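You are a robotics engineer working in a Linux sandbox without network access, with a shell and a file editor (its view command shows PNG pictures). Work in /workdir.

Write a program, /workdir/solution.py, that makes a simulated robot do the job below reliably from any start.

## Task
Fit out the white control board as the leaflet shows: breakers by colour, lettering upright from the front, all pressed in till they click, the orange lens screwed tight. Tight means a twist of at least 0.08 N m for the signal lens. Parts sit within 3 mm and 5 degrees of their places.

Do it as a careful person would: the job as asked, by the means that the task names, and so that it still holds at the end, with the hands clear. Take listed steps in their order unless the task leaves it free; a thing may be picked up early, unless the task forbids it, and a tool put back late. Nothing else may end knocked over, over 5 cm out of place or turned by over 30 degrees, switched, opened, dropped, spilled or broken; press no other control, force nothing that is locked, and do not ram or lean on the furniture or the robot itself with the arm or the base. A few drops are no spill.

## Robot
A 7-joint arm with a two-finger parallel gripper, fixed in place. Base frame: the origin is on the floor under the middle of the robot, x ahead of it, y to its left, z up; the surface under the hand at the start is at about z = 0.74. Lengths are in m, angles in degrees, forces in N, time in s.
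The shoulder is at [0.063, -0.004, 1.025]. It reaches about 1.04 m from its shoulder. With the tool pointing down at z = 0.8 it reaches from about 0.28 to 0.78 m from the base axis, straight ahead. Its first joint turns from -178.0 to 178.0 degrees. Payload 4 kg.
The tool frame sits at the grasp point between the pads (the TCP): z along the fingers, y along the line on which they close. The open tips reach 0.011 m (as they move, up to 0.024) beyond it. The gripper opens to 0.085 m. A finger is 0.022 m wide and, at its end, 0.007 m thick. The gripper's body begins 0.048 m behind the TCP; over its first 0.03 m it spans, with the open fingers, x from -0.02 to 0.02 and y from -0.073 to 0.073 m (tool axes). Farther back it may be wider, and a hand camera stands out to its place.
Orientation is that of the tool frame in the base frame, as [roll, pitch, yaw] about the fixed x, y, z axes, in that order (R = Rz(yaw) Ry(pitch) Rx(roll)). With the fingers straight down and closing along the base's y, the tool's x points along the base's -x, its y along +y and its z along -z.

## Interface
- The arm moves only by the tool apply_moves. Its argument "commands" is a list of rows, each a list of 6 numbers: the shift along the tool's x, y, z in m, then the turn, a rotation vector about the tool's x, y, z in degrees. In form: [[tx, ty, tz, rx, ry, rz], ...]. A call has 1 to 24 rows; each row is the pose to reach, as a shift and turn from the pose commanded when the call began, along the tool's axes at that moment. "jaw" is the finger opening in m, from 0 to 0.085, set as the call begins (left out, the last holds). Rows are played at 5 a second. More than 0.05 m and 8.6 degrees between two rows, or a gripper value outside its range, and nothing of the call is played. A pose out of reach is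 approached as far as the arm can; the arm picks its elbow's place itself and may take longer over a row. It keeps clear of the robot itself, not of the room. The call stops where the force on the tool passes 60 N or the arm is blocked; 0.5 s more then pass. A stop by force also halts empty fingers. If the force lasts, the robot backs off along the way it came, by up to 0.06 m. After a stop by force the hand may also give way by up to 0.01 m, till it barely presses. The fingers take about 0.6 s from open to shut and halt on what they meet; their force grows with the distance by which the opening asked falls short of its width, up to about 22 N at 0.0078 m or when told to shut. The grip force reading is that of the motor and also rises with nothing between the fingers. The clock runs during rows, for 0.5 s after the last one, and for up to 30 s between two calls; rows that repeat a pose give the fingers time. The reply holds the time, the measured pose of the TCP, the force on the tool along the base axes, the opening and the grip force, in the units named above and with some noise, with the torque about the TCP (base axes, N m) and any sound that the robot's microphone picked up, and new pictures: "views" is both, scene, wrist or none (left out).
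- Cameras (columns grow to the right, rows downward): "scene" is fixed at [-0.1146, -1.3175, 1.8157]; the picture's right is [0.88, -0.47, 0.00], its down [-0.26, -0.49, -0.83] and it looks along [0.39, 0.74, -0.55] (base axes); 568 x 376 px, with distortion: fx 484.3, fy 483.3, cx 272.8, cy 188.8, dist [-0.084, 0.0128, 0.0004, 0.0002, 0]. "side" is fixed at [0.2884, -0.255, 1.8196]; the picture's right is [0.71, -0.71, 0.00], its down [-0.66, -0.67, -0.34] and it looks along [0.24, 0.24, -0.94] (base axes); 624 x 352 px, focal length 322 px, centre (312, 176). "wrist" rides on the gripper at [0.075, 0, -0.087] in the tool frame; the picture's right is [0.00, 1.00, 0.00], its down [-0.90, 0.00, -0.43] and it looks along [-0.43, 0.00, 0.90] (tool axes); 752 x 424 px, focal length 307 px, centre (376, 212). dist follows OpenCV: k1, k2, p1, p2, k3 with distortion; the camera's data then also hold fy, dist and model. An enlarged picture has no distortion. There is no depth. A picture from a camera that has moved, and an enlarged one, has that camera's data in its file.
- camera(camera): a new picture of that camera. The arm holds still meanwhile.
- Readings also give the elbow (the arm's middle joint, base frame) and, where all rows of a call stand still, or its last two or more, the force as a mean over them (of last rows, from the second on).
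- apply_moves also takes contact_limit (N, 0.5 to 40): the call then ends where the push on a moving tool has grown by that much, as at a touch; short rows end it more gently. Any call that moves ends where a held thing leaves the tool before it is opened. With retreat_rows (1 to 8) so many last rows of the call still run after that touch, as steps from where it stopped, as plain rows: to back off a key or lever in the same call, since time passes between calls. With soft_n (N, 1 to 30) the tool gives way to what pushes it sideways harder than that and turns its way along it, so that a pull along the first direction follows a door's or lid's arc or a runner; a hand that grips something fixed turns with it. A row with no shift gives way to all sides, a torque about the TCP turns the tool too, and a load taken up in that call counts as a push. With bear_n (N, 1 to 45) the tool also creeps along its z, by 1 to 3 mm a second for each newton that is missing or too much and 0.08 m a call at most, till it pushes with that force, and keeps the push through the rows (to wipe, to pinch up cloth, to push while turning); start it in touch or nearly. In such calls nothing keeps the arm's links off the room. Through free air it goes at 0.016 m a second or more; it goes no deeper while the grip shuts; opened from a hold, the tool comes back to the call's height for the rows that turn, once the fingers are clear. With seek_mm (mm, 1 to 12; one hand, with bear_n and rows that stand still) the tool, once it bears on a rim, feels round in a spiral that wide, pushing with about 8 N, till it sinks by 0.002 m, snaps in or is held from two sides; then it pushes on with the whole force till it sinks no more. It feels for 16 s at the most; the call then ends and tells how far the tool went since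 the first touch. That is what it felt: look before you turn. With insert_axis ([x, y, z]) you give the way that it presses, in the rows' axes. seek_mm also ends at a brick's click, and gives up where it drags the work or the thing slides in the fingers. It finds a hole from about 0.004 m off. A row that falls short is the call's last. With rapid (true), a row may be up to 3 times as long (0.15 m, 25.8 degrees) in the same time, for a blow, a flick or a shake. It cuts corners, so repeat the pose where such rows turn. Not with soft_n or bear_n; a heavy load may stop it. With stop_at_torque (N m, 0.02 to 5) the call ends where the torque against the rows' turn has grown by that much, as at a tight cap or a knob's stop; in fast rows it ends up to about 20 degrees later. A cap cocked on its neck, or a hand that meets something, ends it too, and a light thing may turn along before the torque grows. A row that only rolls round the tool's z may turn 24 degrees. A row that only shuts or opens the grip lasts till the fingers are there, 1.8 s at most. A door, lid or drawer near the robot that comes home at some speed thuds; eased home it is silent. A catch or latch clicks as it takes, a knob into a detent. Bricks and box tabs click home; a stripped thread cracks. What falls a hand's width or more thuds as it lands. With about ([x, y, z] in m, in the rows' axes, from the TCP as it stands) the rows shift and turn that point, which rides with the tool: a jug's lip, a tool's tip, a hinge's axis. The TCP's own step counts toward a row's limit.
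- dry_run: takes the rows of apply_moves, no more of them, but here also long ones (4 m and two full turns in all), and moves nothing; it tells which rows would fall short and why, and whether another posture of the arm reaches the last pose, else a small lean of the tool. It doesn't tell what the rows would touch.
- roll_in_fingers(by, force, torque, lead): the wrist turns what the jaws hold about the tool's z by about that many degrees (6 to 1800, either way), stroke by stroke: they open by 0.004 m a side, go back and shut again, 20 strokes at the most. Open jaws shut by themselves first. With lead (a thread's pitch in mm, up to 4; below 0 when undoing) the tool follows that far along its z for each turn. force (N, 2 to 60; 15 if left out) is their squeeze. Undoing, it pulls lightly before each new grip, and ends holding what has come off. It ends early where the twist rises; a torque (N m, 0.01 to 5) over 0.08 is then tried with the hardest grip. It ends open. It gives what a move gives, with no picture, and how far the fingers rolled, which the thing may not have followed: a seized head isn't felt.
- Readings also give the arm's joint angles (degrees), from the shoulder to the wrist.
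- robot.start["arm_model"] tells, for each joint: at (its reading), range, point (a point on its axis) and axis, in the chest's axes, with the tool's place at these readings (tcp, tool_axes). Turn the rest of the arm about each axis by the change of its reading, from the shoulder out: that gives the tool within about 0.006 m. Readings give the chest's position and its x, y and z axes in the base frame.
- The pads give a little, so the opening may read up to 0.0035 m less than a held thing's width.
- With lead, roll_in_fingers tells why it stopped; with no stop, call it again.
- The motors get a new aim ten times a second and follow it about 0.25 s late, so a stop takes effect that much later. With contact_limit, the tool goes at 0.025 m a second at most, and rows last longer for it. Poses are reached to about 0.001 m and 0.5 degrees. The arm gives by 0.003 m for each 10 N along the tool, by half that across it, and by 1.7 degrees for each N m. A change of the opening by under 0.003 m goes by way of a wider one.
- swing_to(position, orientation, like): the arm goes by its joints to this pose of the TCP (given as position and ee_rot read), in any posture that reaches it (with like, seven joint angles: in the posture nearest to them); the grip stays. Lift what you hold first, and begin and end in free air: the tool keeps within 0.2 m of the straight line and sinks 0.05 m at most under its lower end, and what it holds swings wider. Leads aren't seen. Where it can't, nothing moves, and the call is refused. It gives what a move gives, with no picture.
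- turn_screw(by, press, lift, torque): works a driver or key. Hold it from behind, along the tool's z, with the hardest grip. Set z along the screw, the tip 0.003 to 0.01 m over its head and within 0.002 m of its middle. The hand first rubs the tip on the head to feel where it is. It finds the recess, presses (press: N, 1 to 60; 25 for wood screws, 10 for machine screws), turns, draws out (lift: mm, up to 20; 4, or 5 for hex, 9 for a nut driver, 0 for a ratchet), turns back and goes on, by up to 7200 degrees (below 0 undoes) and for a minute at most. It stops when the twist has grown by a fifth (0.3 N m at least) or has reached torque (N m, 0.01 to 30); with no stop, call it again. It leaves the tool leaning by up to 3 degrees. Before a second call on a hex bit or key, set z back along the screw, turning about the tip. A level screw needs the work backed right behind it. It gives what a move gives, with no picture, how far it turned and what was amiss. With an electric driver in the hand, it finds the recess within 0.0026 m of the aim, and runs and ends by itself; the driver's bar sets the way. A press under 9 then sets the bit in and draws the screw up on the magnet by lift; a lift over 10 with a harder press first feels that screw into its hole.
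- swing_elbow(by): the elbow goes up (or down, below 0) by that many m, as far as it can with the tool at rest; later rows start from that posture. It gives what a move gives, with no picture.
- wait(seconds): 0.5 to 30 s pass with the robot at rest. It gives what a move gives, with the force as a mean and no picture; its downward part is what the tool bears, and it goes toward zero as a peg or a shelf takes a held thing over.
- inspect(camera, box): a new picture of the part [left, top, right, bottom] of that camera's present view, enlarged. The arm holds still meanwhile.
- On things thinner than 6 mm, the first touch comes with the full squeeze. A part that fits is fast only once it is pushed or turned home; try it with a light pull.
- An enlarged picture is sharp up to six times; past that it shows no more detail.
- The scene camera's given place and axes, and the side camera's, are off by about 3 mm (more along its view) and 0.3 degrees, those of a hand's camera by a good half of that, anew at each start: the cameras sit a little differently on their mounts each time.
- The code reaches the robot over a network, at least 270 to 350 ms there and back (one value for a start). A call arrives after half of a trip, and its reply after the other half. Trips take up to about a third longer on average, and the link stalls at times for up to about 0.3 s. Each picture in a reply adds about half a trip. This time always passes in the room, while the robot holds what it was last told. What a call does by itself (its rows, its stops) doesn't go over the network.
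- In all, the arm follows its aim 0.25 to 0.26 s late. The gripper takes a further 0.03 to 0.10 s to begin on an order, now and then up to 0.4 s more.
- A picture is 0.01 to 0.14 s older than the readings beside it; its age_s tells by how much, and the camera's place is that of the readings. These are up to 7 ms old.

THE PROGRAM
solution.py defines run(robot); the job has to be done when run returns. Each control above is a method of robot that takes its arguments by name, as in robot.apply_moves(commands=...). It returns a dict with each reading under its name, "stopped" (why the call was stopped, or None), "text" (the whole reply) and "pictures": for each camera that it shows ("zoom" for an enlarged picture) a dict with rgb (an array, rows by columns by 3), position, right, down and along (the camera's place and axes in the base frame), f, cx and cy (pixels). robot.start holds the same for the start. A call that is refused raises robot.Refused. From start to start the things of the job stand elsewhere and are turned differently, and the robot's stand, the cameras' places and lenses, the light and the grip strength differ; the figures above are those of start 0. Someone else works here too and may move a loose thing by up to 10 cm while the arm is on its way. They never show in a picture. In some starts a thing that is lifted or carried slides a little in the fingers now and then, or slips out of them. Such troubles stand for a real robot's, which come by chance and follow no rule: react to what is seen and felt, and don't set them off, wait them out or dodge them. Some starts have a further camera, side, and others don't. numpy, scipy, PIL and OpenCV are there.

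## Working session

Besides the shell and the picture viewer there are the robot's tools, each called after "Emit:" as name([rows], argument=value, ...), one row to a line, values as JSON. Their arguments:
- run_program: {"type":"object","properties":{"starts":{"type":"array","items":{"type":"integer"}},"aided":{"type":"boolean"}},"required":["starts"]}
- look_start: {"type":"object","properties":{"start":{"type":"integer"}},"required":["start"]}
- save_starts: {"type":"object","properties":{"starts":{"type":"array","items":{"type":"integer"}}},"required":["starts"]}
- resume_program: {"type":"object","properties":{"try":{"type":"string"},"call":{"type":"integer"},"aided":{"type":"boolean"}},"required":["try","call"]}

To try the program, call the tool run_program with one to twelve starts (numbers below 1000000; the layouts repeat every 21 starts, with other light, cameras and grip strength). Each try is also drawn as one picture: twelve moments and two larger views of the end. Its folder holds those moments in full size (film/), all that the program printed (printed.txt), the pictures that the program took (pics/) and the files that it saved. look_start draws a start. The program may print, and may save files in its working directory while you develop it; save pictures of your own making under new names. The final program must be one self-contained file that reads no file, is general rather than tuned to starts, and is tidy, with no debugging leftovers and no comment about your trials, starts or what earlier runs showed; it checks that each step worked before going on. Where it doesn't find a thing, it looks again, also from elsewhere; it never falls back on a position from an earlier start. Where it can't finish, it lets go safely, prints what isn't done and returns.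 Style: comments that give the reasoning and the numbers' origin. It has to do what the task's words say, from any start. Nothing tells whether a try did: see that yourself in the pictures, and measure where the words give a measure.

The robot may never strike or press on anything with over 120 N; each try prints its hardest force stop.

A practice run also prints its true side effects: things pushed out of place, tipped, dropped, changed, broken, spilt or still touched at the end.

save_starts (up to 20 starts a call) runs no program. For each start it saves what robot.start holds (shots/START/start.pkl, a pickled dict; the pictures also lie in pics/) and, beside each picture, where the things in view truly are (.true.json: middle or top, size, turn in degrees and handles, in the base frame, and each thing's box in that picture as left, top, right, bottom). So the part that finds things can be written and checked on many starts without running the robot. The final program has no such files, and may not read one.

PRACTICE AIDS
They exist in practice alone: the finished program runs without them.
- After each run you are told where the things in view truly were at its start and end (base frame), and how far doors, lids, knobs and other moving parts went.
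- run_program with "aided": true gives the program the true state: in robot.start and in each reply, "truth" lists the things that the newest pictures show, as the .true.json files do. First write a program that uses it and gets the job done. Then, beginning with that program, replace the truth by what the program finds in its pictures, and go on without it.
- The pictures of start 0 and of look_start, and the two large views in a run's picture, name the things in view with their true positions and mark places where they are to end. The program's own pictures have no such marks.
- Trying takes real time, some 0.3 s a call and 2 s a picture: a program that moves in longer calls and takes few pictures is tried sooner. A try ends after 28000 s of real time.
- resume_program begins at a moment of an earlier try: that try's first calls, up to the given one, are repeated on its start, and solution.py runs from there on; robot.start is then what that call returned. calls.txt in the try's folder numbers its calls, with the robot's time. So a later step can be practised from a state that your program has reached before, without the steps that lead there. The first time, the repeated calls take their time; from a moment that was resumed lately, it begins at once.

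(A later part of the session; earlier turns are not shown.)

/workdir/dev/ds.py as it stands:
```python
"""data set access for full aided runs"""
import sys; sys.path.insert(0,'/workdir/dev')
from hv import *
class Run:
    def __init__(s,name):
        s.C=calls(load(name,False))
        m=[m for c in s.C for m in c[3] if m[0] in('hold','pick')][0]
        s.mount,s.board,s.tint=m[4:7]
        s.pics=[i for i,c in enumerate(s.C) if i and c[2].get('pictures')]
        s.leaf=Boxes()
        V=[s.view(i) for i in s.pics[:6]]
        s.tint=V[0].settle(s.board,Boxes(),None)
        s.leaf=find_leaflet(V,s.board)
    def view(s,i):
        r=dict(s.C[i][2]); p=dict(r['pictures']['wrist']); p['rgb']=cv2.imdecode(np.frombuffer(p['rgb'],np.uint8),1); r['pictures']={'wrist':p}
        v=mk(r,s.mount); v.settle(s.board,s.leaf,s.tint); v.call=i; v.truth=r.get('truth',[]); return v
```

```bash
cd /workdir; cat src/f_plan.py
```

```text
# ---------------------------------------------------------------- planning

# Room beside the part for each finger: when picking, in tight spots, letting go.
WIDE_GAP, NARROW_GAP, RELEASE_GAP = 7.0, 3.0, 3.5
# From this far back along the fingers, the camera looks straight at the part.
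STAND_OFF = 90.0


class Grips:
    """Ways to hold a part: the tool's pose in the part's frame, the width
    between the pads, a cost that grows as the hold gets less sure, how much wider
    the part is to jaws that meet it askew, and how far the pads reach over it."""

    def __init__(self, poses, widths, costs, skews, overlaps=0.0):
        self.poses = np.reshape(poses, (-1, 4, 4))
        self.widths, self.costs, self.skews, self.overlaps = np.broadcast_arrays(
            np.ravel(widths), costs, skews, overlaps)


def face_points(model, axis):
    """The flat of a side face in 2 mm cells. On the lens it is a strip up its
    wall, and under a breaker the end of its blade."""
    half, middle = ((6, 0, 12), (0, 0, -6)) if model.is_round else (model.half - 1, np.zeros(3))
    if model in BREAKERS and axis == 2:
        half = model.pieces[1].half + 1
    lines = [[0.0] if i == axis else np.arange(1 - half[i], half[i], 2) for i in range(3)]
    return np.array(list(itertools.product(*lines))) + middle


def all_grips(model):
    """Across every pair of faces that fits the jaws, from every side in steps of
    7.5 degrees, at every offset and depth that leaves enough on the pads."""
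    rows = []
    step = 3 if model.half.max() < 20 else 7
    offsets, depths = np.meshgrid(step * np.arange(-4, 5), np.arange(7.0, 28, 2))
    offsets, depths = offsets.ravel(), depths.ravel()
    for axis, sign in itertools.product((1,) if model.is_round else range(3), (1, -1)):
        low, high = model.cloud[:, axis].min(), model.cloud[:, axis].max()
        width, y = np.round(high - low), sign * np.eye(3)[axis]
        if width > 85 - 2 * WIDE_GAP or (sign < 0 and axis < 2 and len(model.twins) > 1):
            continue
        # Boxes are steered best by their long sides; breakers by their ends,
        # which also keeps the fingers away from their neighbours.
        awkward = 0.0 if axis == (0 if model in BREAKERS else 1) else 1.0
        face = face_points(model, axis)
        for z in about(y, np.arange(0, 360, 7.5)) @ (EX if axis == 2 else -EZ):
            x = np.cross(y, z)
            across, along = face @ x, face @ z
            tips = along.min() - 2 + depths
            on_pad = (np.abs(across - offsets[:, None]) < 11) & (along < tips[:, None])
            area = np.maximum(4.0 * on_pad.sum(1), 1)
            lever = length(on_pad @ face[:, :2] * 4 / area[:, None])
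            tcps = np.outer(offsets, x) + np.outer(tips - finger_tip(width), z) + sign * y * (low + high) / 2
            costs = 250 / area + lever / 12 + np.abs(offsets) / 20 + awkward
            overlaps = 2 * (tips - on_pad @ along * 4 / area)
            usable = area >= 48
            for T, cost, overlap in zip(pose(np.c_[x, y, z], tcps[usable]), costs[usable], overlaps[usable]):
                rows.append((T, width, cost, 0.0, overlap))
                # The computer fits the jaws only one way, and when that points at the
                # robot, no lean gains reach. Turned by 20 degrees, the jaws can lean.
                if model is COMPUTER and axis == 1 and cost < 2.5 and z[2] < -0.7:
                    rows += [(turned(T, about(EZ, skew), T[:3, 3] + 12 * z), width, cost + 7, 14.0, overlap)
                             for skew in (-20, 20)]
    return Grips(*map(np.array, zip(*rows)))


def rough_grips(model, plain):
    """Plain grips turned about the fingers, so that the pads meet the part's
    corners. They only serve to get it out of a gap where no plain grip fits."""
    chosen = np.nonzero(plain.skews == 0)[0][::3]
    rows = []
    for angle in (-45, -30, -15, 0, 15, 30, 45):
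        T = turned(plain.poses[chosen], turn(angle * plain.poses[chosen, :3, 2]), np.zeros(3))
        across = place(inverse(T), model.cloud)[..., 1]
        T = T @ pose(p=np.outer((across.min(1) + across.max(1)) / 2, EY))
        widths = plain.widths[chosen]
        skews = 2 * np.round((np.ptp(across, axis=1) - widths) / 2)
        fits = (skews >= 0) & (widths + skews <= 85 - 2 * WIDE_GAP)
        rows.append([column[fits] for column in (
            T, widths, plain.costs[chosen] + abs(angle) / 10, skews, plain.overlaps[chosen])])
    return Grips(*map(np.concatenate, zip(*rows)))


GRIPS = {model: all_grips(model) for model in KINDS}


def rolled(tools, widths, part, angle):
    """Tools turned so that one finger rises, about the lower edge of the part
    under the other. That brings the wrist nearer when the jaws point at the robot."""
    y = unit(tools[:, :3, 1] * [1, 1, 0])
    edge = part - np.sign(angle) * y * widths[:, None] / 2
    return turned(tools, about(np.cross(y, EZ), angle), edge)


class Site:
    """A pose of a part, where it lies (no seat) or where it is to go, with the
    tool's pose and a cost for every grip and twin. Collisions, being slow to work
    out, are added to the cost only for grips that are in the running.
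    With slack, a part already in the hand may use up the margins."""

    def __init__(self, model, T, grips, obstacles, seat=None, slack=0.0):
        self.grips, self.picking, self.slack = grips, seat is None, slack
        self.upright, self.framed = T[2, 2] > 0.7, seat is not None and seat.kind == 'frame'
        self.obstacles = obstacles.near(T[:3, 3], 330)
        self.tools = (T @ model.twins)[:, None] @ grips.poses
        self.costs = np.full(self.tools.shape[:2], np.inf)
        self.gaps = np.full(self.costs.shape, WIDE_GAP if self.picking else RELEASE_GAP)
        self.checked = np.zeros(len(grips.poses), bool)
        foot = np.r_[T[:2, 3], (model.cloud @ T[2, :3]).min() + T[2, 3]]
        rise = self.tools[..., 2, :]
        tips = rise[..., 3] + finger_tip(grips.widths) * rise[..., 2] - 11 * np.abs(rise[..., 0])
        # Leaning by more than 62 degrees, the wrist would lie on the bench.
        possible = ((rise[..., 2] < -0.47) & (np.abs(rise[..., 1]) < 0.75)
                    & (tips > foot[2] + (seat.rim - seat.foot if seat else 0) + 1 - slack))
        # Lean, roll and skew do most harm where a part has to be threaded into something.
        easy = self.picking or seat.kind == 'bench'
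        twin, grip = np.nonzero(possible & (easy | (grips.skews == 0)))
        most_roll = 12 if easy else 9 if seat.kind == 'frame' else 0
        for angle in [0] + [side * size for size in (3, 5, 7, 9, 12) if size <= most_roll for side in (1, -1)]:
            tools = self.tools[twin, grip]
            if angle:
                tools = rolled(tools, grips.widths[grip], foot, angle)
            stretch = np.maximum(length(wrist_of(tools)), length(wrist_of(shifted(tools, 20 * EZ))))
            good = stretch <= REACH + 3 * slack
            shallow = np.zeros(len(good))
            if self.picking and angle:
                # The raised finger has to reach well past the part's rounded edge.
                overlap = grips.overlaps[grip] - grips.widths[grip] * np.sin(np.radians(abs(angle)))
                good &= overlap > 7.5
                shallow = 20 / np.maximum(overlap, 1)
            good[good] = reachable(tools[good], 3 * slack)
            done, tools = (twin[good], grip[good]), tools[good]
            bend, roll, droop = wrist_joints(tools)
            self.tools[done] = tools
            self.costs[done] = ((angle_between(tools[:, :3, 2], -EZ) / (40 if easy else 24)) ** 2
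                                + (2 + abs(angle) / 3) * (angle != 0) * (1 if easy else 2) + shallow[good]
                                + np.abs(roll) / 400 + np.maximum(np.abs(roll) - 135, 0) / 30
                                + np.maximum(20 - droop, 0) / 8 + np.maximum(-tools[:, 2, 0], 0)
                                + np.maximum(bend - 95, 0) / 13 + np.maximum(stretch[good] - 705, 0) / 20)
            # A degree of roll gains 5.4 mm at the most.
            left = ~good & (stretch > REACH) & (stretch < REACH + 5.4 * (most_roll + abs(angle)))
            twin, grip = twin[left], grip[left]
            if not len(twin):
                break

    def like(self, tool, mm, degrees):
        """Which of the tool's poses are that near to a given one."""
        cosine = (np.sum(self.tools[..., :3, :3] * tool[:3, :3], (-1, -2)) - 1) / 2
        return (length(self.tools[..., :3, 3] - tool[:3, 3]) < mm) & (cosine > np.cos(np.radians(degrees)))

    def crowding(self, tools, width, gap):
        """The cost of how near the hand comes to things, on its way in and out too."""
        hand = finger_boxes(width) + hand_boxes(width + 2 * gap)
        room = self.obstacles.clearance(hand, tools)
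        way = [(hand, shifted(tools, up * EZ)) for up in (15, 35, 60)]
        if self.picking:
            way += [(boxes, tools @ pose(p=-back * EZ))
                    for boxes, back in ((hand, 20), (hand, 50), (hand_boxes(85), STAND_OFF))]
        for boxes, passing in way:
            # Routes join these ways up to 50 mm higher still.
            room[~reachable(within_reach(shifted(passing, 50 * EZ)), 7)] = -np.inf
            free = room > 1 - self.slack
            room[free] = np.minimum(room[free], self.obstacles.clearance(boxes, within_reach(passing[free])))
        return np.where(room > 1 - self.slack, 2.5 * np.maximum(1 - room / 6, 0) ** 2, np.inf)

    def check(self, indices):
        wanted = np.zeros_like(self.checked)
        wanted[indices] = True
        wanted &= ~self.checked
        self.checked |= wanted
        widths = self.grips.widths + self.grips.skews
        for width in np.unique(widths[wanted]):
            these = np.nonzero(np.isfinite(self.costs) & wanted & (widths == width))
            cost = self.crowding(self.tools[these], width, WIDE_GAP if self.picking else RELEASE_GAP)
            if self.picking:
                tight = np.nonzero(cost > 1.5)[0]
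                narrow = self.crowding(self.tools[these][tight], width, NARROW_GAP) + 1.5
                better = tight[narrow < cost[tight]]
                self.gaps[these[0][better], these[1][better]] = NARROW_GAP
                cost[tight] = np.minimum(cost[tight], narrow)
            self.costs[these] += cost


class Move:
    """The cheapest grip that serves both at the start and at the end. Its cost
    is infinite if there is none under the limit."""

    def __init__(self, part, seat, start, end, limit=np.inf):
        self.part, self.seat, self.grips = part, seat, start.grips
        while True:
            totals = start.grips.costs + start.costs.min(0) + end.costs.min(0)
            # Only a box that stands upright shows for sure which way its lettering runs.
            totals[(totals >= limit) | (end.framed and not start.upright)] = np.inf
            order = np.argsort(totals)[:120]
            best, self.cost = order[0], totals[order[0]]
            if not self or (start.checked[best] and end.checked[best]):
                break
            for site in (start, end):
                site.check(order[np.isfinite(totals[order])])
        self.own_cost = self.cost
        twin = start.costs[:, best].argmin()
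        self.tool, self.grip = start.tools[twin, best], start.grips.poses[best]
        self.width, self.skew = start.grips.widths[best], start.grips.skews[best]
        self.opening = self.width + self.skew + 2 * start.gaps[twin, best]

    def __bool__(self):
        return bool(np.isfinite(self.cost))


class Planner:
    """Chooses the next move: straight to the seat where that is easy, else by way
    of a stop to change the grip, else a neighbour out of the way."""

    # A plain move costs about 2, and one that costs under 9 is still easy.
    PLAIN, EASY, REGRIP = 2.0, 9.0, 2.5

    def __init__(self, world):
        self.world = world
        # After trouble, a sure hold counts for more against lean and reach, and
        # poses in which the fingers have missed are shunned.
        self.caution, self.misses = 1.0, []

    def lying(self, part, *ignored, grips=None):
        site = Site(part.model, part.pose, grips or GRIPS[part.model], self.world.obstacles(part, *ignored))
        site.costs += (self.caution - 1) * site.grips.costs
        for tool, cost in self.misses:
            site.costs[site.like(tool, 10, 12)] += cost
            site.costs[site.like(tool, 25, 20)] += cost / 3
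        return site

    def arriving(self, seat, *ignored, grips=None, slack=0.0):
        return Site(seat.model, self.world.board @ seat.pose, grips or GRIPS[seat.model],
                    self.world.obstacles(*ignored), seat, slack)

    def touching(self, model, T, *but, gap=1.0):
        """The loose parts that a part in that pose would come so near to."""
        return [other for other in self.world.loose() if other not in but
                and other.boxes().clearance(model.boxes, T[None], gap)[0] < gap]

    def carried(self, part):
        """The parts that lean or lie on this one: they touch it, and are more
        askew or well above it."""
        def askew(T):
            return np.degrees(np.arccos(min(np.abs(T[2, :3]).max(), 1)))

        return [other for other in self.touching(part.model, part.pose, part, gap=2.5)
                if askew(other.pose) > max(askew(part.pose), 20) and other.model in BREAKERS
                or other.centre[2] > part.centre[2] + 15 and askew(other.pose) > 5]

    def free_holders(self, model, near, *but):
        seats = holder_seats(model) if model in BREAKERS else []
        poses = [self.world.board @ seat.pose for seat in seats]
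        return [(seat, length(T[:3, 3] - near) / 400) for seat, T in zip(seats, poses)
                if not self.touching(model, T, *but, gap=4)]

    def stops(self, model, near, *but):
        """Free places to set a part down in, as (seat, cost), the cheapest first:
        empty holders, the wood beside the plate, the table in front of it."""
        spots = np.array([(x, side * y, WOOD_TOP) for x in (10, 50, 90, 130)
                          for y in (240, 290, 340) for side in (1, -1)]
                         + [(x, y, TABLE_TOP) for x in (-170, -210) for y in range(-300, 301, 100)])
        points = place(self.world.board, spots)
        others = sum((part.boxes() for part in self.world.parts if part not in but), Boxes())
        marks = np.r_[others.corners().reshape(-1, 3), others.poses[:, :3, 3]]
        room = length((points[:, None] - marks)[..., :2]).min(1, initial=999)
        # The hand can lean furthest to all sides 400 to 650 mm from the robot.
        radius = length(points[:, :2])
        costs = np.maximum(70 - room, 0) / 15 + length(points - near) / 400 + np.maximum(radius - 650, 0) / 100
        costs[(room < length(model.half[:2]) + 15) | (radius < 380)] = np.inf
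        found = self.free_holders(model, near, *but)
        for index in np.argsort(costs)[:3]:
            x, y, z = spots[index]
            for side in SIDES[:(2 if model.is_round else 4) if len(model.twins) > 1 else None]:
                upright, level = side[2, 2] > 0.5, abs(side[2, 2]) > 0.5
                # Tall ways to stand are shaky, a breaker's blade most of all; the lens rolls.
                shaky = 1.5 * max(np.ptp(model.cloud @ side[2]) / (2 * model.half.min()) - 1.3, 0)
                shaky += 9 * (model in BREAKERS and upright) + 6 * (model.is_round and not upright)
                found += [(Seat('bench', model, x, y, z, z, about(EZ, yaw) @ side), costs[index] + shaky)
                          for yaw in range(0, 360 // len(model.twins) if level else 360, 30)]
        return sorted((entry for entry in found if np.isfinite(entry[1])), key=lambda entry: entry[1])

    def by_a_stop(self, part, start, ends, limit):
        """The first leg of the cheapest way by a stop to one of the ends, which
        are (site, further cost). It bears the cost of the whole way."""
        best = None
        for stop, cost in self.stops(part.model, part.centre, part):
            cost += self.REGRIP
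            if cost + 2 * self.PLAIN > limit:
                break
            first = Move(part, stop, start, self.arriving(stop, part), limit - cost - self.PLAIN)
            if first:
                first.cost += cost
                again = self.lying(Part(part.model, self.world.board @ stop.pose, []), part)
                first.cost += min(Move(part, stop, again, end, limit - first.cost - more).cost + more
                                  for end, more in ends)
                if first:
                    best, limit = first, first.cost
        return best

    def way(self, part, seat):
        """The best first move that gets this part on its way to the seat, or None."""
        start, end = self.lying(part), self.arriving(seat, part)
        direct = Move(part, seat, start, end)
        # Each stop that the part has made raises the bar for another.
        limit = direct.cost - 3 * part.stops
        if limit < self.EASY:
            return direct
        if not Move(part, seat, start, start):
            return None
        move = self.by_a_stop(part, start, [(end, 0.0)], limit) or direct
        if not move:
            # A part that lies very badly needs two stops, the second of them upright.
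            # Failing that too, any free place offers more grips than this one.
            kind = 'holder' if part.model in BREAKERS else 'bench'
            uprights = [(stop, cost) for stop, cost in self.stops(part.model, part.centre, part)
                        if stop.kind == kind and stop.pose[2, 2] > 0.5]
            ends = [(self.arriving(stop, part), cost) for stop, cost in uprights[:12:2]]
            move = (ends and self.by_a_stop(part, start, ends, np.inf)) or self.aside(part)
        return move

    def aside(self, part, grips=None):
        """The cheapest move that takes a part to a free place, or None."""
        start, best, limit = self.lying(part, grips=grips), None, np.inf
        if not Move(part, None, start, start):
            return None
        for stop, cost in self.stops(part.model, part.centre):
            # A breaker left lying would have to be stood up later.
            cost += 6 * (part.model in BREAKERS and stop.kind == 'bench')
            if cost + self.PLAIN < limit and not (grips and stop.kind == 'holder'):
                move = Move(part, stop, start, self.arriving(stop, part, grips=grips), limit - cost)
                if move:
                    best, limit = move, move.cost + cost
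        return best

    def adjust(self, move):
        """The same move with the newest poses, by the best grip near the one
        planned. It fails if that has become much worse."""
        part = move.part
        start = self.lying(part, grips=move.grips)
        start.costs[~start.like(move.tool, 20, 16)] = np.inf
        return Move(part, move.seat, start, self.arriving(move.seat, part, grips=move.grips), move.own_cost + 3)

    def next_move(self, seat):
        """The move that brings this seat's filling on, or None if no grip serves."""
        parts = [part for part in self.world.loose() if part.model is seat.model]
        home = self.world.board @ seat.pose
        blockers = self.touching(seat.model, home)
        if not blockers:
            # Parts that stand straight and clear of others go first.
            parts.sort(key=lambda part: (part.stops == 0, round(1 - part.pose[2, 2], 2)
                                         + length(part.centre - home[:3, 3]) / 1000))
            for part in parts:
                move = not self.carried(part) and self.way(part, seat)
                if move:
                    return move
            blockers = [other for part in parts for other in self.carried(part)]
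            for gap, (model, T) in itertools.product((12, 45), [(p.model, p.pose) for p in parts] + [(seat.model, home)]):
                blockers += self.touching(model, T, *parts, *blockers, gap=gap)
        for other in blockers:
            move = self.way(other, seat) if other in parts else self.aside(other)
            if move:
                return move
        in_seat = self.touching(seat.model, home)
        for part in parts if not in_seat else ():
            move = self.way(part, seat)
            if move:
                return move
        for part in in_seat or parts:
            move = self.aside(part, rough_grips(part.model, GRIPS[part.model]))
            if move:
                return move
        return None
```

```bash
cd /workdir; cat src/h_job.py
```

```text
# ------------------------------------------------------------------ the job

# Where the camera sits in the tool's frame, as stated.
CAMERA = np.array([75.0, 0.0, -87.0])
# Camera places in the board's frame, with the hand's yaw and pitch. Together they
# cover the table, and the hand's half turn among them calibrates the mount.
SURVEY = [((28, 320, 360), -90, -20), ((28, 80, 340), -90, -15), ((-12, 0, 330), -180, -12),
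          ((28, -80, 340), -270, -15), ((28, -320, 360), -270, -20)]
CLOSER = [((x, y, 250), -180, -15) for x, ys in ((-150, (-400, -150, 150, 400)), (100, (400, 200, -200, -400)))
          for y in ys]


def lookout(eye, yaw, pitch):
    """The tool's pose that puts the camera at eye; a pitch of -25 looks plumb."""
    R = tool_down(yaw, pitch)
    return within_reach(pose(R, eye - R @ CAMERA))


def lookouts(board, spots):
    return [lookout(place(board, np.array([eye]))[0], yaw, pitch) for eye, yaw, pitch in spots]


class Job:
    def __init__(self, robot):
        self.robot, self.arm = robot, Arm(robot)
        self.hand = self.world = None
        # Where the part in work was last, and how many of each kind no search has found.
        self.last_seen, self.lost = None, dict.fromkeys(KINDS, 0)

    def find_board(self):
        """From high up, then from five nearer places: the board, the mount, the parts."""
        arm = self.arm

        def view():
            return View(arm.reply['pictures']['wrist'], arm.pose, arm.opening, mount)

        arm.move(within_reach(shifted(arm.aim, max(SAFE_HEIGHT - arm.aim[2, 3], 0) * EZ)), jaw=85)
        for x, y in ((620, 0), (560, 250), (560, -250), (480, 0)):
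            arm.swing_to(lookout(np.array([x, y, 1270]), -180, -25))
            arm.play([arm.aim], hold=1, picture=True)
            picture = arm.reply['pictures']['wrist']
            mount = pose(p=camera_axes(picture).T @ (1000 * np.array(picture['position']) - arm.pose[:3, 3]))
            views = [view()]
            match, board = spot_board(views[0])
            if match > 0.55:
                break
        else:
            raise Trouble('the board is not in sight')
        tint = views[0].settle(board, Boxes(), None)
        for goal in lookouts(board, SURVEY):
            if arm.play(within_reach(line(arm.aim, goal, arm.roll)), hold=2, picture=True):
                raise Trouble(arm.stopped)
            arm.take_bearing()
            views.append(view())
            views[-1].settle(board, Boxes(), tint)
        board, mount, share = calibrate(views, board, mount)
        if share < 0.25:
            raise Trouble("the board's edges are not where they should be")
        leaflet = find_leaflet(views, board)
        for each in views:
            each.settle(board, leaflet, tint)
        self.world = World(board, leaflet)
        self.hand = Hand(arm, self.world, mount, tint)
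        self.world.search_all(views)

    def unfound(self):
        return [model for model in KINDS if self.world.missing(model) > self.lost[model]]

    def look_round(self, near=None, everywhere=False):
        """Look at the place of some trouble, and on till no part is missing: over
        the whole table, then closer."""
        world, views, goals = self.world, [], []
        if near is not None:
            goals = [lookout(np.r_[near[:2] + shift, world.board[2, 3] + 260], bearing(-near) + yaw, -20)
                     for shift, yaw in (((-40, -70), 40), ((-40, 70), -40), ((-20, 0), 0))]
        # Two views settle a pose much better than one.
        least = len(goals) + len(SURVEY) if everywhere else 2
        for goal in goals + lookouts(world.board, SURVEY + CLOSER):
            try:
                views.append(self.hand.look_from(goal))
            except Trouble as trouble:
                print('  no look from there:', trouble)
                continue
            world.review(views[-1], near=near if len(views) < 3 else None)
            if len(views) > 1:
                world.search_all(views[-3:])
            # A part that lies on its side or face shows only its body's colour.
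            for model in self.unfound() if len(views) > 2 else ():
                if model.pieces[0].colour != model.key:
                    world.search(model, views[-3:], model.pieces[0].colour)
            if len(views) >= least and not self.unfound():
                break
        self.lost = {model: world.missing(model) for model in KINDS}

    def out_of_grasp(self, seat):
        """With no grip to be had, look again the first time; from then on, shift
        what lies in the seat, or else the part itself."""
        hand, world = self.hand, self.world
        parts = (hand.planner.touching(seat.model, world.board @ seat.pose)
                 + [part for part in world.loose() if part.model is seat.model])
        self.last_seen = parts[0].centre
        if hand.planner.caution > 1:
            print('  sliding the %s' % parts[0].model.name)
            hand.draw_in(parts[0])
        return Trouble('no grip reaches it')

    def approach(self, seat):
        """Plan a move and look at its part from the stand-off, till the two agree."""
        hand, world = self.hand, self.world
        for _ in range(5):
            move = hand.planner.next_move(seat)
            if not move:
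                raise self.out_of_grasp(seat)
            part, self.last_seen = move.part, move.part.centre
            try:
                view = hand.look_from(move.tool @ pose(p=-STAND_OFF * EZ))
            except Trouble:
                hand.planner.misses.append((move.tool, 9))
                raise
            world.review(view, but=part)
            if not world.refit(part, view):
                world.parts.remove(part)
                raise Trouble('the %s is not where it was' % part.model.name)
            world.search_all([view])
            move = hand.planner.adjust(move)
            if move:
                return move
        raise Trouble('the plan does not settle')

    def carry(self, move):
        """Pick a part and leave it in the move's seat, fast if it is one of the leaflet's."""
        hand, part, seat = self.hand, move.part, move.seat
        print('%s%s' % (seat, '' if seat in SEATS else ', on the way'))
        hand.pick(move)
        part.stops += 1
        if seat.kind == 'socket':
            hand.set_on_socket(seat)
            self.fasten(part, seat)
            return
        clicked = hand.set_down(seat) if seat.kind == 'bench' else hand.insert(seat)
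        hand.leave(self.world.board @ seat.pose)
        if seat in SEATS and clicked and not self.arm.heard('pop'):
            part.seat = seat
        elif seat in SEATS:
            self.fasten(part, seat)

    def fasten(self, part, seat):
        """Screw or press home a part that sits in its seat."""
        hand, world = self.hand, self.world
        self.last_seen = (world.board @ seat.pose)[:3, 3]
        if seat.kind != 'socket':
            part.pressed = True
            if not hand.press(part):
                raise Trouble('it did not click')
        else:
            try:
                hand.screw(seat, part)
            finally:
                # Once on its thread, the lens must not be lifted, whatever has happened.
                hand.let_go()
                hand.rise()
                world.parts += [part] * (part not in world.parts)
                part.pose = world.board @ seat.pose
        part.pose, part.views, part.seat = world.board @ seat.pose, [], seat

    def recover(self):
        """After trouble: empty the hand safely and bring it clear."""
        hand = self.hand
        if hand.part and self.arm.opening > hand.width - 4.5:
            hand.put_back()
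            self.last_seen = self.world.parts[-1].centre
            return
        if hand.part:
            self.last_seen = hand.held()[:3, 3]
            hand.let_go()
        hand.rise()

    def is_filled(self, seat):
        return self.world is not None and any(part.seat is seat for part in self.world.parts)

    def fill(self, seat):
        """Work at one seat till it is done, six things have gone wrong, or more moves
        have been made than any regrip and clearing of neighbours takes."""
        world, planner, troubles, near = self.world, self.hand.planner, 0, None
        for _ in range(14):
            if self.is_filled(seat) or troubles > 5:
                break
            try:
                self.arm.raise_elbow()
                if near is not None or self.unfound():
                    self.look_round(near, everywhere=troubles % 3 == 2)
                near = None
                if not any(part.model is seat.model for part in world.loose()):
                    print('  no %s is to be seen' % seat.model.name)
                    break
                part = world.sitting_in(seat)
                if part and not part.pressed:
                    self.fasten(part, seat)
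                else:
                    self.carry(self.approach(seat))
            except (Trouble, self.robot.Refused) as trouble:
                print('  trouble:', trouble)
                troubles += 1
                planner.caution += 0.4
                self.recover()
                near = self.last_seen
        planner.caution, planner.misses = 1.0, []

    def inspect(self):
        """Look at the board from three sides. A part that no view bears out counts
        as missing, and is looked for again."""
        world = self.world
        views = [self.hand.look_from(goal) for goal in lookouts(world.board, SURVEY[1:4])]
        for part in [part for part in world.parts if part.seat]:
            marks = [mark for mark in (world.agreement(part, part.pose, view) for view in views) if mark is not None]
            if marks and max(marks) < 0:
                print('  the %s is not in its place' % part.model.name)
                world.parts.remove(part)

    def work(self):
        """The leaflet's steps in their order; what is then still open, once more."""
        self.find_board()
        for _ in range(2):
            self.lost = dict.fromkeys(KINDS, 0)
            for seat in SEATS:
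                self.fill(seat)
            self.inspect()
            if all(self.is_filled(seat) for seat in SEATS):
                return


def run(robot):
    job = Job(robot)
    try:
        job.work()
    except (Trouble, robot.Refused) as trouble:
        print('Stopped:', trouble)
        if job.hand and job.hand.part:
            job.recover()
    undone = [seat for seat in SEATS if not job.is_filled(seat)]
    for seat in undone:
        print('Not done:', seat)
    if not undone:
        print('All %d parts are in.' % len(SEATS))
```

```bash
cd /workdir; cat src/g_hand.py
```

```text
# ------------------------------------------------------------- the handling

# The held part is measured with its foot this far above the rim.
HOVER = 14.0
# The lens takes two turns of 3 mm from where it first sits on its thread.
THREAD_LEAD, THREAD_DEPTH, THREAD_TURN = 3.0, 7.0, 720.0
# Nearly twice the 0.08 N m asked, since readings are noisy by 0.02.
TIGHT = 0.15


def held_pose(model, expected, view, world, doubt):
    """Where a part is between the pads, which fix three of its six freedoms. One
    picture hardly tells depth, so the pose that asks for the least slide is
    favoured: none, then straight down, then any. Doubt takes that favour away."""
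    fingers = finger_boxes(view.opening).at(view.tool)
    labels = view.scenery.copy()
    for part in world.parts:
        view.fill(labels, place(part.pose, part.model.pieces[0].cloud), part.model.pieces[0].colour)
    # Here the fingers are the background, not something that hides the part.
    labels[view.fingers > 0] = COLOUR['black']
    view.fingers[:] = 0
    R = view.tool[:3, :3]
    axes = np.kron(np.eye(2), R)

    def score(poses):
        return evidence(model, poses, [(view, labels)])[0] / (model.weights.sum() / 4)

    def judge(rough, sigmas, reaches, credit):
        T, share = refine(model, rough, axes @ firm(*sigmas) @ axes.T, [view], fingers, reaches)
        return score(T[None])[0] + 2 * share + credit * (1 - doubt), T

    down = unit(R[:, ::2] @ -R[2, ::2])
    sunk = shifted(expected, np.arange(-3, 16, 0.5)[:, None] * down)
    sunk = sunk[score(sunk).argmax()]
    askew, _ = climb(np.array([expected, sunk]), score, world.rng, np.array([4, 0, 4, 0, 10, 0]), R)
    near, far = (1.5, 1, 0.7, 0.7), (3, 2, 1.5, 1, 0.7, 0.7)
    results = [judge(expected, (0.2, 0.3, 0.6, 0.5, 0.5, 0.5), near, 1.0),
               judge(sunk, (0.3, 0.3, 3, 0.5, 0.7, 0.5), far, 0.65)]
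    results += [judge(rough, (4, 0.4, 4, 0.7, 8, 0.7), far, 0.0) for rough in (expected, askew)]
    for rough in expected @ BLADE_TURNS if doubt and model in BREAKERS else ():
        if abs(np.ptp(place(rough, model.cloud) @ R[:, 1]) - view.opening) < 3:
            results.append(judge(rough, (2, 0.3, 2, 0.5, 2, 0.5), far, 0.5))
    return max(results, key=lambda result: result[0])[1]


class Hand:
    """Moves of the hand that know about the bench and about the part held."""

    def __init__(self, arm, world, mount, tint):
        self.arm, self.world, self.mount, self.tint = arm, world, mount, tint
        self.planner = Planner(world)
        self.part, self.grip, self.width, self.skew = None, None, 0.0, 0.0
        # How far the lens has been turned since it was set on its socket.
        self.wound = 0.0

    def view(self):
        """The picture that came with the last move."""
        arm = self.arm
        view = View(arm.reply['pictures']['wrist'], arm.pose, arm.opening, self.mount)
        view.settle(self.world.board, self.world.leaflet, self.tint)
        return view

    def held(self):
        """Where the part in the fingers is."""
        return self.arm.pose @ inverse(self.grip)

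    def height(self, seat):
        """How far the lowest point of the part held is above its place in the seat."""
        return place(self.held(), self.part.model.cloud)[:, 2].min() - self.world.board[2, 3] - seat.foot

    def holds_well(self):
        """The pads give up to 3.5 mm; a part caught askew holds them further apart."""
        return -4.5 < self.arm.opening - self.width < 2.5 + self.skew

    def check_hold(self):
        if self.part and not self.holds_well():
            raise Trouble('the fingers are %.0f mm apart, not %.0f' % (self.arm.opening, self.width))

    # Through the air

    def route(self, goal, opening):
        """Rows that go up, across above the tallest thing, and down; the way across
        is drawn up and back as far as the leaflet demands. Empty if none is free."""
        arm, world = self.arm, self.world
        load = hand_boxes(max(opening, arm.opening))
        if self.part:
            load += self.part.model.boxes.at(inverse(self.grip))
        level = max([part.boxes().corners()[..., 2].max() for part in world.parts] + [world.board[2, 3] + 30])
        things = world.leaflet + Boxes(pose(p=(level - 50) * EZ), (2000, 2000, 50))
        ends = [within_reach(shifted(T, max(level + 14 - load.at(T).corners()[..., 2].min(), 0) * EZ))
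                for T in (arm.aim, goal)]
        wanted = things.clearance(load, np.array(ends), 20).min() - 2
        best = (0.5, None)
        for up, back in sorted(itertools.product((0, 30, 80, 160, 280), (0, 50, 110, 200)), key=sum):
            vias = [within_reach(shifted(T, (-min(back, max(T[0, 3] - 400, 0)), 0, up))) for T in ends]
            stations, path = [ends[0]] + vias * bool(up or back) + [ends[1]], []
            for A, B in zip(stations, stations[1:]):
                path += list(within_reach(line(A, B, wrist_joints(A)[1])))
            path = np.array(path)
            halfway = pose(path[:, :3, :3], (path + np.r_[ends[0][None], path[:-1]])[:, :3, 3] / 2)
            room = things.clearance(load, np.r_[path, halfway], 20).min()
            if room > best[0] and reachable(path, 8).all():
                best = (room, path)
                if room >= wanted:
                    break
        if best[1] is None:
            return []
        # Rows cut corners, so the hand pauses where it turns from or to a plumb line.
        rise = list(line(arm.aim, ends[0])) + [ends[0]] if difference(arm.aim, ends[0])[0] > 1 else []
        fall = [ends[1]] + list(line(ends[1], goal)) if difference(ends[1], goal)[0] > 1 else []
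        return rise + list(best[1]) + fall

    def travel(self, goal, jaw=None, picture=False):
        """Go there; if the arm's posture is in the way, by way of a plain one."""
        arm = self.arm
        goal = within_reach(goal)
        if not reachable(goal, 8):
            raise Trouble('the wrist cannot bend that way')
        for second_try in (False, True):
            if second_try or arm.twisted() > 80:
                arm.unwind()
            path = self.route(goal, jaw or 0)
            stopped = arm.play(path, hold=2, jaw=jaw, picture=picture) if path else 'no way within reach'
            if stopped and 'reach' not in stopped:
                raise Trouble(stopped)
            self.check_hold()
            if not stopped and difference(arm.pose, goal)[0] < 8:
                arm.take_bearing()
                return
        raise Trouble(stopped or 'the hand did not get there')

    def look_from(self, goal):
        self.travel(goal, jaw=85, picture=True)
        return self.view()

    def let_go(self):
        """Open a little, and make sure of that."""
        arm = self.arm
        opening = min(max(arm.opening, self.width) + 2 * RELEASE_GAP, 85)
        for _ in range(3):
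            arm.set_jaw(opening)
            if arm.opening > opening - 2.5:
                break
        self.part = None

    def leave(self, T):
        """Let go of the part held, which is then in that pose, and rise from it."""
        part = self.part
        self.let_go()
        part.pose, part.views = T, []
        self.world.parts.append(part)
        self.rise()

    def rise(self, by=45.0):
        self.arm.move(within_reach(shifted(self.arm.aim, by * EZ)))

    # Picking

    def pick(self, move):
        """From the stand-off down to the part, feeling the way, and shut the fingers."""
        arm = self.arm
        self.width, self.skew = move.width, move.skew
        stopped = arm.move(within_reach(move.tool @ pose(p=-50 * EZ)), step=20, jaw=move.opening)
        for back in (28, 0):
            if not stopped:
                arm.take_bearing()
                stopped = arm.move(within_reach(move.tool @ pose(p=-back * EZ)), step=4.5, contact_limit=6)
        short = difference(arm.pose, move.tool)[0]
        if stopped and short > 2.5:
            fault = 'the fingers met something %.0f mm short of the grip' % short
        else:
            # 8 mm short of the width is the full squeeze.
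            arm.set_jaw(move.width - 12)
            fault = not self.holds_well() and 'the fingers shut to %.0f mm, not %.0f' % (arm.opening, move.width)
        if fault:
            self.planner.misses.append((move.tool, 1.5))
            arm.set_jaw(max(move.opening, arm.opening + RELEASE_GAP))
            arm.move(within_reach(arm.aim @ pose(p=-25 * EZ)))
            raise Trouble(fault)
        # The pads square and centre the part, so only a miss along them stays in the
        # grip. If they stand a millimetre wide, it has wedged between them as it lay.
        grip = inverse(move.part.pose) @ move.tool if arm.opening > move.width + 0.6 else move.grip
        miss = (inverse(move.tool) @ arm.pose)[:3, 3] * [1, 0, 1]
        self.part, self.grip = move.part, grip @ pose(p=miss)
        self.world.parts.remove(move.part)

    def hook(self, part, opening):
        """A tool pose just behind a part, and the way to draw it from there: towards
        the robot, or as nearly so as there is room for the hand."""
        world, hand = self.world, hand_boxes(opening)
        inward = unit((SHOULDER - part.centre) * [1, 1, 0])
        for veer, lean in itertools.product((0, 45, -45, 90, -90, 135, -135, 180), range(0, 55, 9)):
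            way = about(EZ, veer) @ inward
            tips = part.centre - np.arange(10, 90, 2)[:, None] * way
            tips[:, 2] = np.maximum(world.floor(tips) + 3 + 11 * np.sin(np.radians(lean)), part.centre[2] - 6)
            tools = pose(tool_down(bearing(inward), -lean), tips) @ pose(p=-finger_tip(opening) * EZ)
            tool = tools[np.argmax(part.boxes().clearance(hand, tools) > 4)]
            passes = shifted(tool, np.array([0 * way, 12 * way, 30 * EZ]))
            if reachable(passes).all() and world.obstacles(part).clearance(hand, passes).min() > 1:
                return tool, way
        raise Trouble('neither a grip nor a fingertip reaches it')

    def draw_in(self, part):
        """Slide a part that no grip reaches by some 40 mm, with the fingertips."""
        arm, opening = self.arm, 0.6 * part.model.half[0]
        tool, way = self.hook(part, opening)
        self.travel(shifted(tool, 30 * EZ), jaw=opening)
        if not self.push(line(arm.aim, tool, step=4), 6):
            self.push(line(arm.aim, shifted(tool, 45 * way), step=3), 8)
            arm.move(within_reach(shifted(arm.aim, -4 * way)))

    # Placing

    def home(self, seat):
        """The tool's pose that puts the part, as it is held, into the seat."""
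        if seat.kind == 'socket':
            stroke = self.stroke(self.grip, seat.foot + THREAD_DEPTH)
            if not len(stroke):
                raise Trouble('it is held so that it cannot be turned')
            return shifted(stroke[0], -THREAD_DEPTH * EZ)
        site = self.planner.arriving(seat, grips=Grips(self.grip, self.width, 0, self.skew), slack=1.5)
        site.check([0])
        costs = site.costs[:, 0] + [difference(T, self.arm.aim)[1] / 200 for T in site.tools[:, 0]]
        if np.isinf(costs.min()):
            raise Trouble('it is held so that the hand would be in the way')
        return site.tools[costs.argmin(), 0]

    def bring(self, seat, doubt):
        """Hover over the seat with the hold freshly measured; returns home."""
        home = self.home(seat)
        for _ in range(3):
            self.travel(shifted(home, (seat.rim - seat.foot + HOVER) * EZ), picture=True)
            self.grip = inverse(held_pose(self.part.model, self.held(), self.view(), self.world, doubt)) @ self.arm.pose
            before, home = home, self.home(seat)
            shift, twist = difference(before, home)
            if shift < 6 and twist < 8:
                return home
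        raise Trouble('it keeps moving in the fingers')

    def push(self, path, limit):
        """Go along the path till the push has grown to limit. True at a touch."""
        stopped = self.arm.play(path, contact_limit=limit)
        if stopped and 'force' not in stopped:
            raise Trouble(stopped)
        self.check_hold()
        return bool(stopped)

    def lower(self, seat, home, limit):
        """Line up in steps just over the rim, then sink slowly till the push reaches
        limit: a stop comes 0.25 s late, which at 2 mm a row is some 5 N more."""
        arm = self.arm
        arm.sounds.clear()
        for above in (9, 5.5, 3.5, 2.5, 1.5):
            if self.push(line(arm.aim, shifted(home, (seat.rim - seat.foot + above) * EZ), step=3), limit):
                return
            arm.take_bearing()
            if above < 6 and length(arm.pose[:2, 3] - home[:2, 3]) < (2 if seat.kind == 'bench' else 0.35):
                break
        if not self.push(line(arm.aim, shifted(home, -7 * EZ), step=2), limit):
            self.bear_down(limit)

    def bear_down(self, limit):
        self.push(line(self.arm.aim, shifted(self.arm.aim, -14 * EZ), step=1.5), limit)

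    def feel_in(self):
        """Let the robot feel round for the opening, pressing plumb."""
        arm = self.arm
        arm.play([arm.aim], hold=2, bear_n=10, seek_mm=4, insert_axis=(-arm.aim[2, :3]).tolist())
        arm.aim = arm.pose
        self.check_hold()

    def insert(self, seat):
        """Put the part into a frame, slot or holder. True if it clicked; False if
        it is in but didn't. Parts click at 4 to 5 N; a rim takes 15 N before the
        part tips in the fingers."""
        arm = self.arm
        for doubt in (0.0, 0.5, 1.0):
            self.lower(seat, self.bring(seat, doubt), 4 if seat.kind == 'holder' else 8)
            if not arm.heard('snap') and self.height(seat) > 3:
                self.feel_in()
            if not arm.heard('snap') and self.height(seat) < 3 and seat.kind != 'holder':
                self.bear_down(14)
            # Where the reach made the hand tilt the part, only one edge can go home.
            tilted = angle_between(self.held()[:3, 2], EZ) > 2.5
            if arm.heard('snap') or (self.height(seat) < 3 and (seat.kind == 'holder' or tilted or doubt)):
                return arm.heard('snap')
            print('  it stopped %.1f mm short without a click; lifting it to measure again' % self.height(seat))
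        raise Trouble('it does not go in')

    def set_down(self, seat):
        home = self.home(seat)
        self.travel(shifted(home, 25 * EZ))
        self.lower(seat, home, 3)

    def put_back(self):
        """Set the part held down in a free place, as it is held; failing that, lower
        it on to whatever is under it."""
        grips = Grips(self.grip, self.width, 0, self.skew)
        choices = []
        for stop, cost in self.planner.stops(self.part.model, self.held()[:3, 3]):
            if stop.kind == 'bench':
                site = self.planner.arriving(stop, grips=grips, slack=1.5)
                site.check([0])
                choices.append((cost + site.costs.min(), stop))
        cost, stop = min(choices, key=lambda choice: choice[0], default=(np.inf, None))
        # However badly it is held by now, it has to be carried down.
        self.skew = max(self.skew, self.arm.opening - self.width)
        try:
            if np.isinf(cost):
                raise Trouble('no free place suits the way it is held')
            self.set_down(stop)
        except Trouble as trouble:
            print('  trouble:', trouble)
            depth = self.held()[2, 3] - self.world.board[2, 3] - TABLE_TOP
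            self.arm.move(within_reach(shifted(self.arm.aim, -depth * EZ)), step=3, contact_limit=3)
        self.leave(self.held())

    def press(self, part):
        """Press on the middle of a part with the shut fingertips. True if it clicks."""
        arm, model = self.arm, part.model
        top = place(part.pose, model.top * EZ[None])[0]
        outward = np.cross(-EZ, unit(top * [1, 1, 0]))
        heading = bearing(part.pose[:, 0])
        tools = np.array([pose(about(outward, lean) @ tool_down(heading + yaw), top) @ pose(p=-finger_tip(0) * EZ)
                          for lean in range(0, 31, 3) for yaw in (0, 180, 90, 270)])
        good = (reachable(shifted(tools, 15 * EZ)) & reachable(shifted(tools, -10 * EZ))
                & (self.world.obstacles(part).clearance(hand_boxes(0), shifted(tools, -2 * EZ)) > 1))
        if not good.any():
            raise Trouble('the fingertips cannot get at it')
        tool = tools[good.argmax()]
        self.travel(shifted(tool, 22 * EZ), jaw=0)
        arm.sounds.clear()
        self.push(line(arm.aim, shifted(tool, -16 * EZ), step=2), 18)
        self.rise(30)
        return arm.heard('snap') and not arm.heard('pop')

    # Screwing

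    def set_on_socket(self, seat):
        for doubt in (0.0, 0.5, 1.0):
            self.lower(seat, self.bring(seat, doubt), 3)
            if self.height(seat) > THREAD_DEPTH + 2.5:
                self.feel_in()
            if self.height(seat) < THREAD_DEPTH + 2.5:
                self.wound = 0.0
                return
            print('  it stopped %.1f mm high; lifting it to measure again' % (self.height(seat) - THREAD_DEPTH))
        raise Trouble('it does not go over the socket')

    def stroke(self, grip, foot):
        """The longest run of tool poses, 8 degrees apart and clockwise from above,
        that the hand can go through round the socket with that grip on the lens."""
        world = self.world
        lens = world.board @ pose(about(EZ, -np.arange(0, 360, 8.0)), (*SOCKET, foot - LENS.foot))
        tools = lens @ grip
        others = world.obstacles(*[part for part in world.parts if part.model is LENS])
        room = others.clearance(hand_boxes(2 * (LENS.half[0] + RELEASE_GAP)), shifted(tools, -2 * EZ))
        good = (room > 1) & reachable(tools) & reachable(shifted(tools, 10 * EZ), 3)
        runs = [list(run) for ok, run in itertools.groupby(range(2 * len(good)), lambda i: good[i % len(good)]) if ok]
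        return tools[np.array(max(runs, key=len, default=[]), int)[:len(good)] % len(good)]

    def grip_lens(self, lens, foot):
        """Grip the lens on its socket, with the wrist wound back and as upright as
        the arm's reach allows a stroke of 80 degrees."""
        arm = self.arm
        self.width, self.skew = 2 * LENS.half[0], 0.0
        grips = [pose(about(EY, pitch) @ TOOL_DOWN, (0, 0, LENS.foot + 6.5 + 11 * np.sin(np.radians(abs(pitch)))))
                 @ pose(p=-finger_tip(self.width) * EZ) for size in range(0, 33, 4) for pitch in (size, -size)]
        grip = next((grip for grip in grips if len(self.stroke(grip, foot)) > 10), None)
        if grip is None:
            raise Trouble('the hand has no room to turn it')
        stroke = self.stroke(grip, foot)
        here = np.argmin([difference(T, arm.aim)[1] for T in stroke])
        shift, twist = difference(stroke[here], arm.aim)
        if self.part:
            self.let_go()
        if shift < 15 and twist < 7:
            # Leaning as before, the open fingers go back round the lens.
            stopped = arm.play([T for A, B in zip([arm.aim, *stroke[here:0:-1]], stroke[here::-1])
                                for T in line(A, B)], hold=1)
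        else:
            self.rise(40)
            self.travel(shifted(stroke[0], 40 * EZ), jaw=self.width + 2 * RELEASE_GAP)
            stopped = arm.move(stroke[0], step=4, contact_limit=6)
        if stopped:
            raise Trouble(stopped)
        arm.set_jaw(self.width - 12)
        self.part, self.grip = lens, grip
        self.check_hold()

    def twist(self):
        """The torque with which the lens resists being screwed on, about its axis."""
        arm = self.arm
        lever = (arm.pose[:3, 3] - place(self.world.board, np.array([[*SOCKET, 0]]))[0]) / 1000
        return arm.reply['moment'][2] + np.cross(lever, arm.force)[2]

    def wind(self, seat, angles, **options):
        """Turn the lens through these angles, following its thread with a light push
        from a millimetre of the arm's give. True if the twist ends that early."""
        arm = self.arm
        level = pose(arm.aim[:3, :3], np.r_[arm.aim[:2, 3], arm.pose[2, 3] - 1])
        path = shifted(turned(level, about(EZ, -angles), (self.world.board @ seat.pose)[:3, 3]),
                       -np.outer(THREAD_LEAD * angles / 360, EZ))
        stopped = arm.play(path, **options)
        self.check_hold()
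        self.wound += angles[np.argmin([difference(T, arm.pose)[1] for T in path])]
        return bool(stopped)

    def is_tight(self, seat):
        """Turn on by half degrees. True once the twist holds with the hand at rest."""
        arm = self.arm
        for angle in [0] + [0.5] * 16:
            arm.play([turned(arm.aim, about(EZ, -angle), (self.world.board @ seat.pose)[:3, 3])], hold=3)
            self.check_hold()
            if self.twist() > TIGHT:
                return True
        return False

    def screw(self, seat, lens):
        """Turn the lens on its socket, stroke by stroke, till it is tight."""
        if not self.part:
            self.grip_lens(lens, seat.foot + max(THREAD_DEPTH - THREAD_LEAD * self.wound / 360, 1))
        limit, jams = self.wound + 2 * THREAD_TURN, 0
        while self.wound < limit and jams < 3:
            stroke = self.stroke(self.grip, seat.foot + self.height(seat))
            left = 8 * (len(stroke) - 1 - np.argmin([difference(T, self.arm.aim)[1] for T in stroke] or [0]))
            # A stop comes 0.25 s late and the seat is stiff, so the end is met slowly.
            angles = [0.0]
            while angles[-1] < left:
                angles.append(angles[-1] + np.clip(abs(self.wound + angles[-1] - THREAD_TURN - 20) / 25, 1, 8))
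            if left > 0 and self.wind(seat, np.minimum(angles[1:], left), stop_at_torque=TIGHT):
                if self.wound > THREAD_TURN - 200 or self.height(seat) < 2:
                    if self.is_tight(seat):
                        return
                    continue
                # Stiff so early, it is cocked: ease it off and let it settle.
                jams += 1
                self.wind(seat, -np.arange(5.0, 21, 5))
            self.grip_lens(lens, seat.foot + max(self.height(seat), 0))
        raise Trouble('it jams on its thread' if jams > 2 else 'it does not come tight')
```

```bash
cd /workdir; cat dev/t15.py; cat dev/both.sh; cat dev/t14.py | head -50
```

```text
"""planner: every model in every side, at random places; simulate the moves till seated"""
from ds import *
from collections import Counter
res=Counter()
for s in sys.argv[1:]:
    R=Run(s); rng=np.random.default_rng(int(s))
    for k in (0,1,2,3,7,8,15):
        seat=SEATS[k]; m=seat.model
        for si,side in enumerate(SIDES[:4] if len(m.twins)>1 else SIDES):
            if (si==0) or (m.is_round and si==2) : continue
            W=World(R.board,R.leaf)
            for q in SEATS[:k]:
                p=Part(q.model,R.board@q.pose,[]); p.seat=q; W.parts.append(p)
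            while True:
                xy=rng.uniform([-260,-380],[150,380]); T=R.board@pose(about(EZ,rng.uniform(0,360))@side,[*xy,50])
                T=shifted(T,-W.headroom(m,T)*EZ)
                if W.obstacles().clearance(m.boxes,shifted(T,2.5*EZ)[None])[0]>1: break
            part=Part(m,T,[]); W.parts.append(part); P=Planner(W); t0=time.time(); log=[]
            for n in range(5):
                mv=P.next_move(seat)
                if not mv: log.append('NONE'); break
                log.append('%s/t%.0f/c%.0f'%(mv.seat.kind,angle_between(mv.seat.pose[:3,2],EZ),mv.own_cost))
                part.pose=R.board@mv.seat.pose; part.stops+=1
                if mv.seat is seat: break
            ok=bool(mv) and mv.seat is seat
            res[(short(m.name),si,len(log) if ok else 'X')]+=1
            if not ok or time.time()-t0>25: print(s,short(m.name),si,xy.round(),'d%.0f'%length(T[:2,3]),log,'%.0fs'%(time.time()-t0),flush=True)
print(sorted(res.items(),key=str))
(OMP_NUM_THREADS=1 python3 $1 21 22 23 24 25 26 27 28 29 > /tmp/a.txt 2>&1 &  OMP_NUM_THREADS=1 python3 $1 30 31 32 33 34 36 37 38 39 > /tmp/b.txt 2>&1; wait); cat /tmp/a.txt /tmp/b.txt
from t1 import *
import os,pickle
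def cached(s):
    f=f'/tmp/w{s}.pkl'
    if not os.path.exists(f):
        W,V,mount,tint,L=world_of(s); TR=layout(s%21)
        for m in KINDS: W.search(m,V)
        for t,v in closeviews(L,W,mount,tint):
            p=min(W.parts,key=lambda p:length(p.centre-np.array(t['centre'])*1e3)); r=W.fit(p.model,p.pose[None],[v]+p.views[:2],p)
            if r: p.pose=r[1].pose
        pickle.dump((W.board,W.leaflet.poses,W.leaflet.halves,[(KINDS.index(p.model),p.pose) for p in W.parts]),open(f,'wb'))
    b,lp,lh,P=pickle.load(open(f,'rb')); W=World(b,Boxes(lp,lh)); W.parts=[Part(KINDS[k],T,[]) for k,T in P]
    return W
if __name__=='__main__':
  for s in map(int,sys.argv[1:]):
    W=cached(s); P=Planner(W); t0=time.time(); print(s,s%21,end=': ')
    for seat in SEATS:
        for k in range(4):
            t=time.time()
            m=P.next_move(seat)
            if not m: print('FAIL',seat,end=' | '); break
            site=P.arriving(m.seat,m.part,grips=Grips(m.grip,m.width,0,m.skew)); site.check([0]); tw=site.costs[:,0].argmin()
            if m.cost>7 or m.seat is not seat: print('%s%s c%.1f w%.0f/%.0f r%.0f lean %.0f>%.0f%s (%.1fs)'%(short(m.part.model.name),'' if m.seat is seat else '->'+m.seat.kind,m.cost,m.width,m.opening,difference(m.tool,m.part.pose@m.grip)[1]%180 if not m.part.model.is_round else 0,angle_between(m.tool[:3,2],-EZ),angle_between(site.tools[tw,0][:3,2],-EZ),' g%.1f'%GRIPS[m.part.model].costs[np.abs(GRIPS[m.part.model].poses-m.grip).sum((1,2)).argmin()],time.time()-t),end=' | ')
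            m.part.pose=W.board@m.seat.pose; m.part.stops+=1
            if m.seat is seat: m.part.seat=seat; break
    print('total %.1f'%(time.time()-t0))
```

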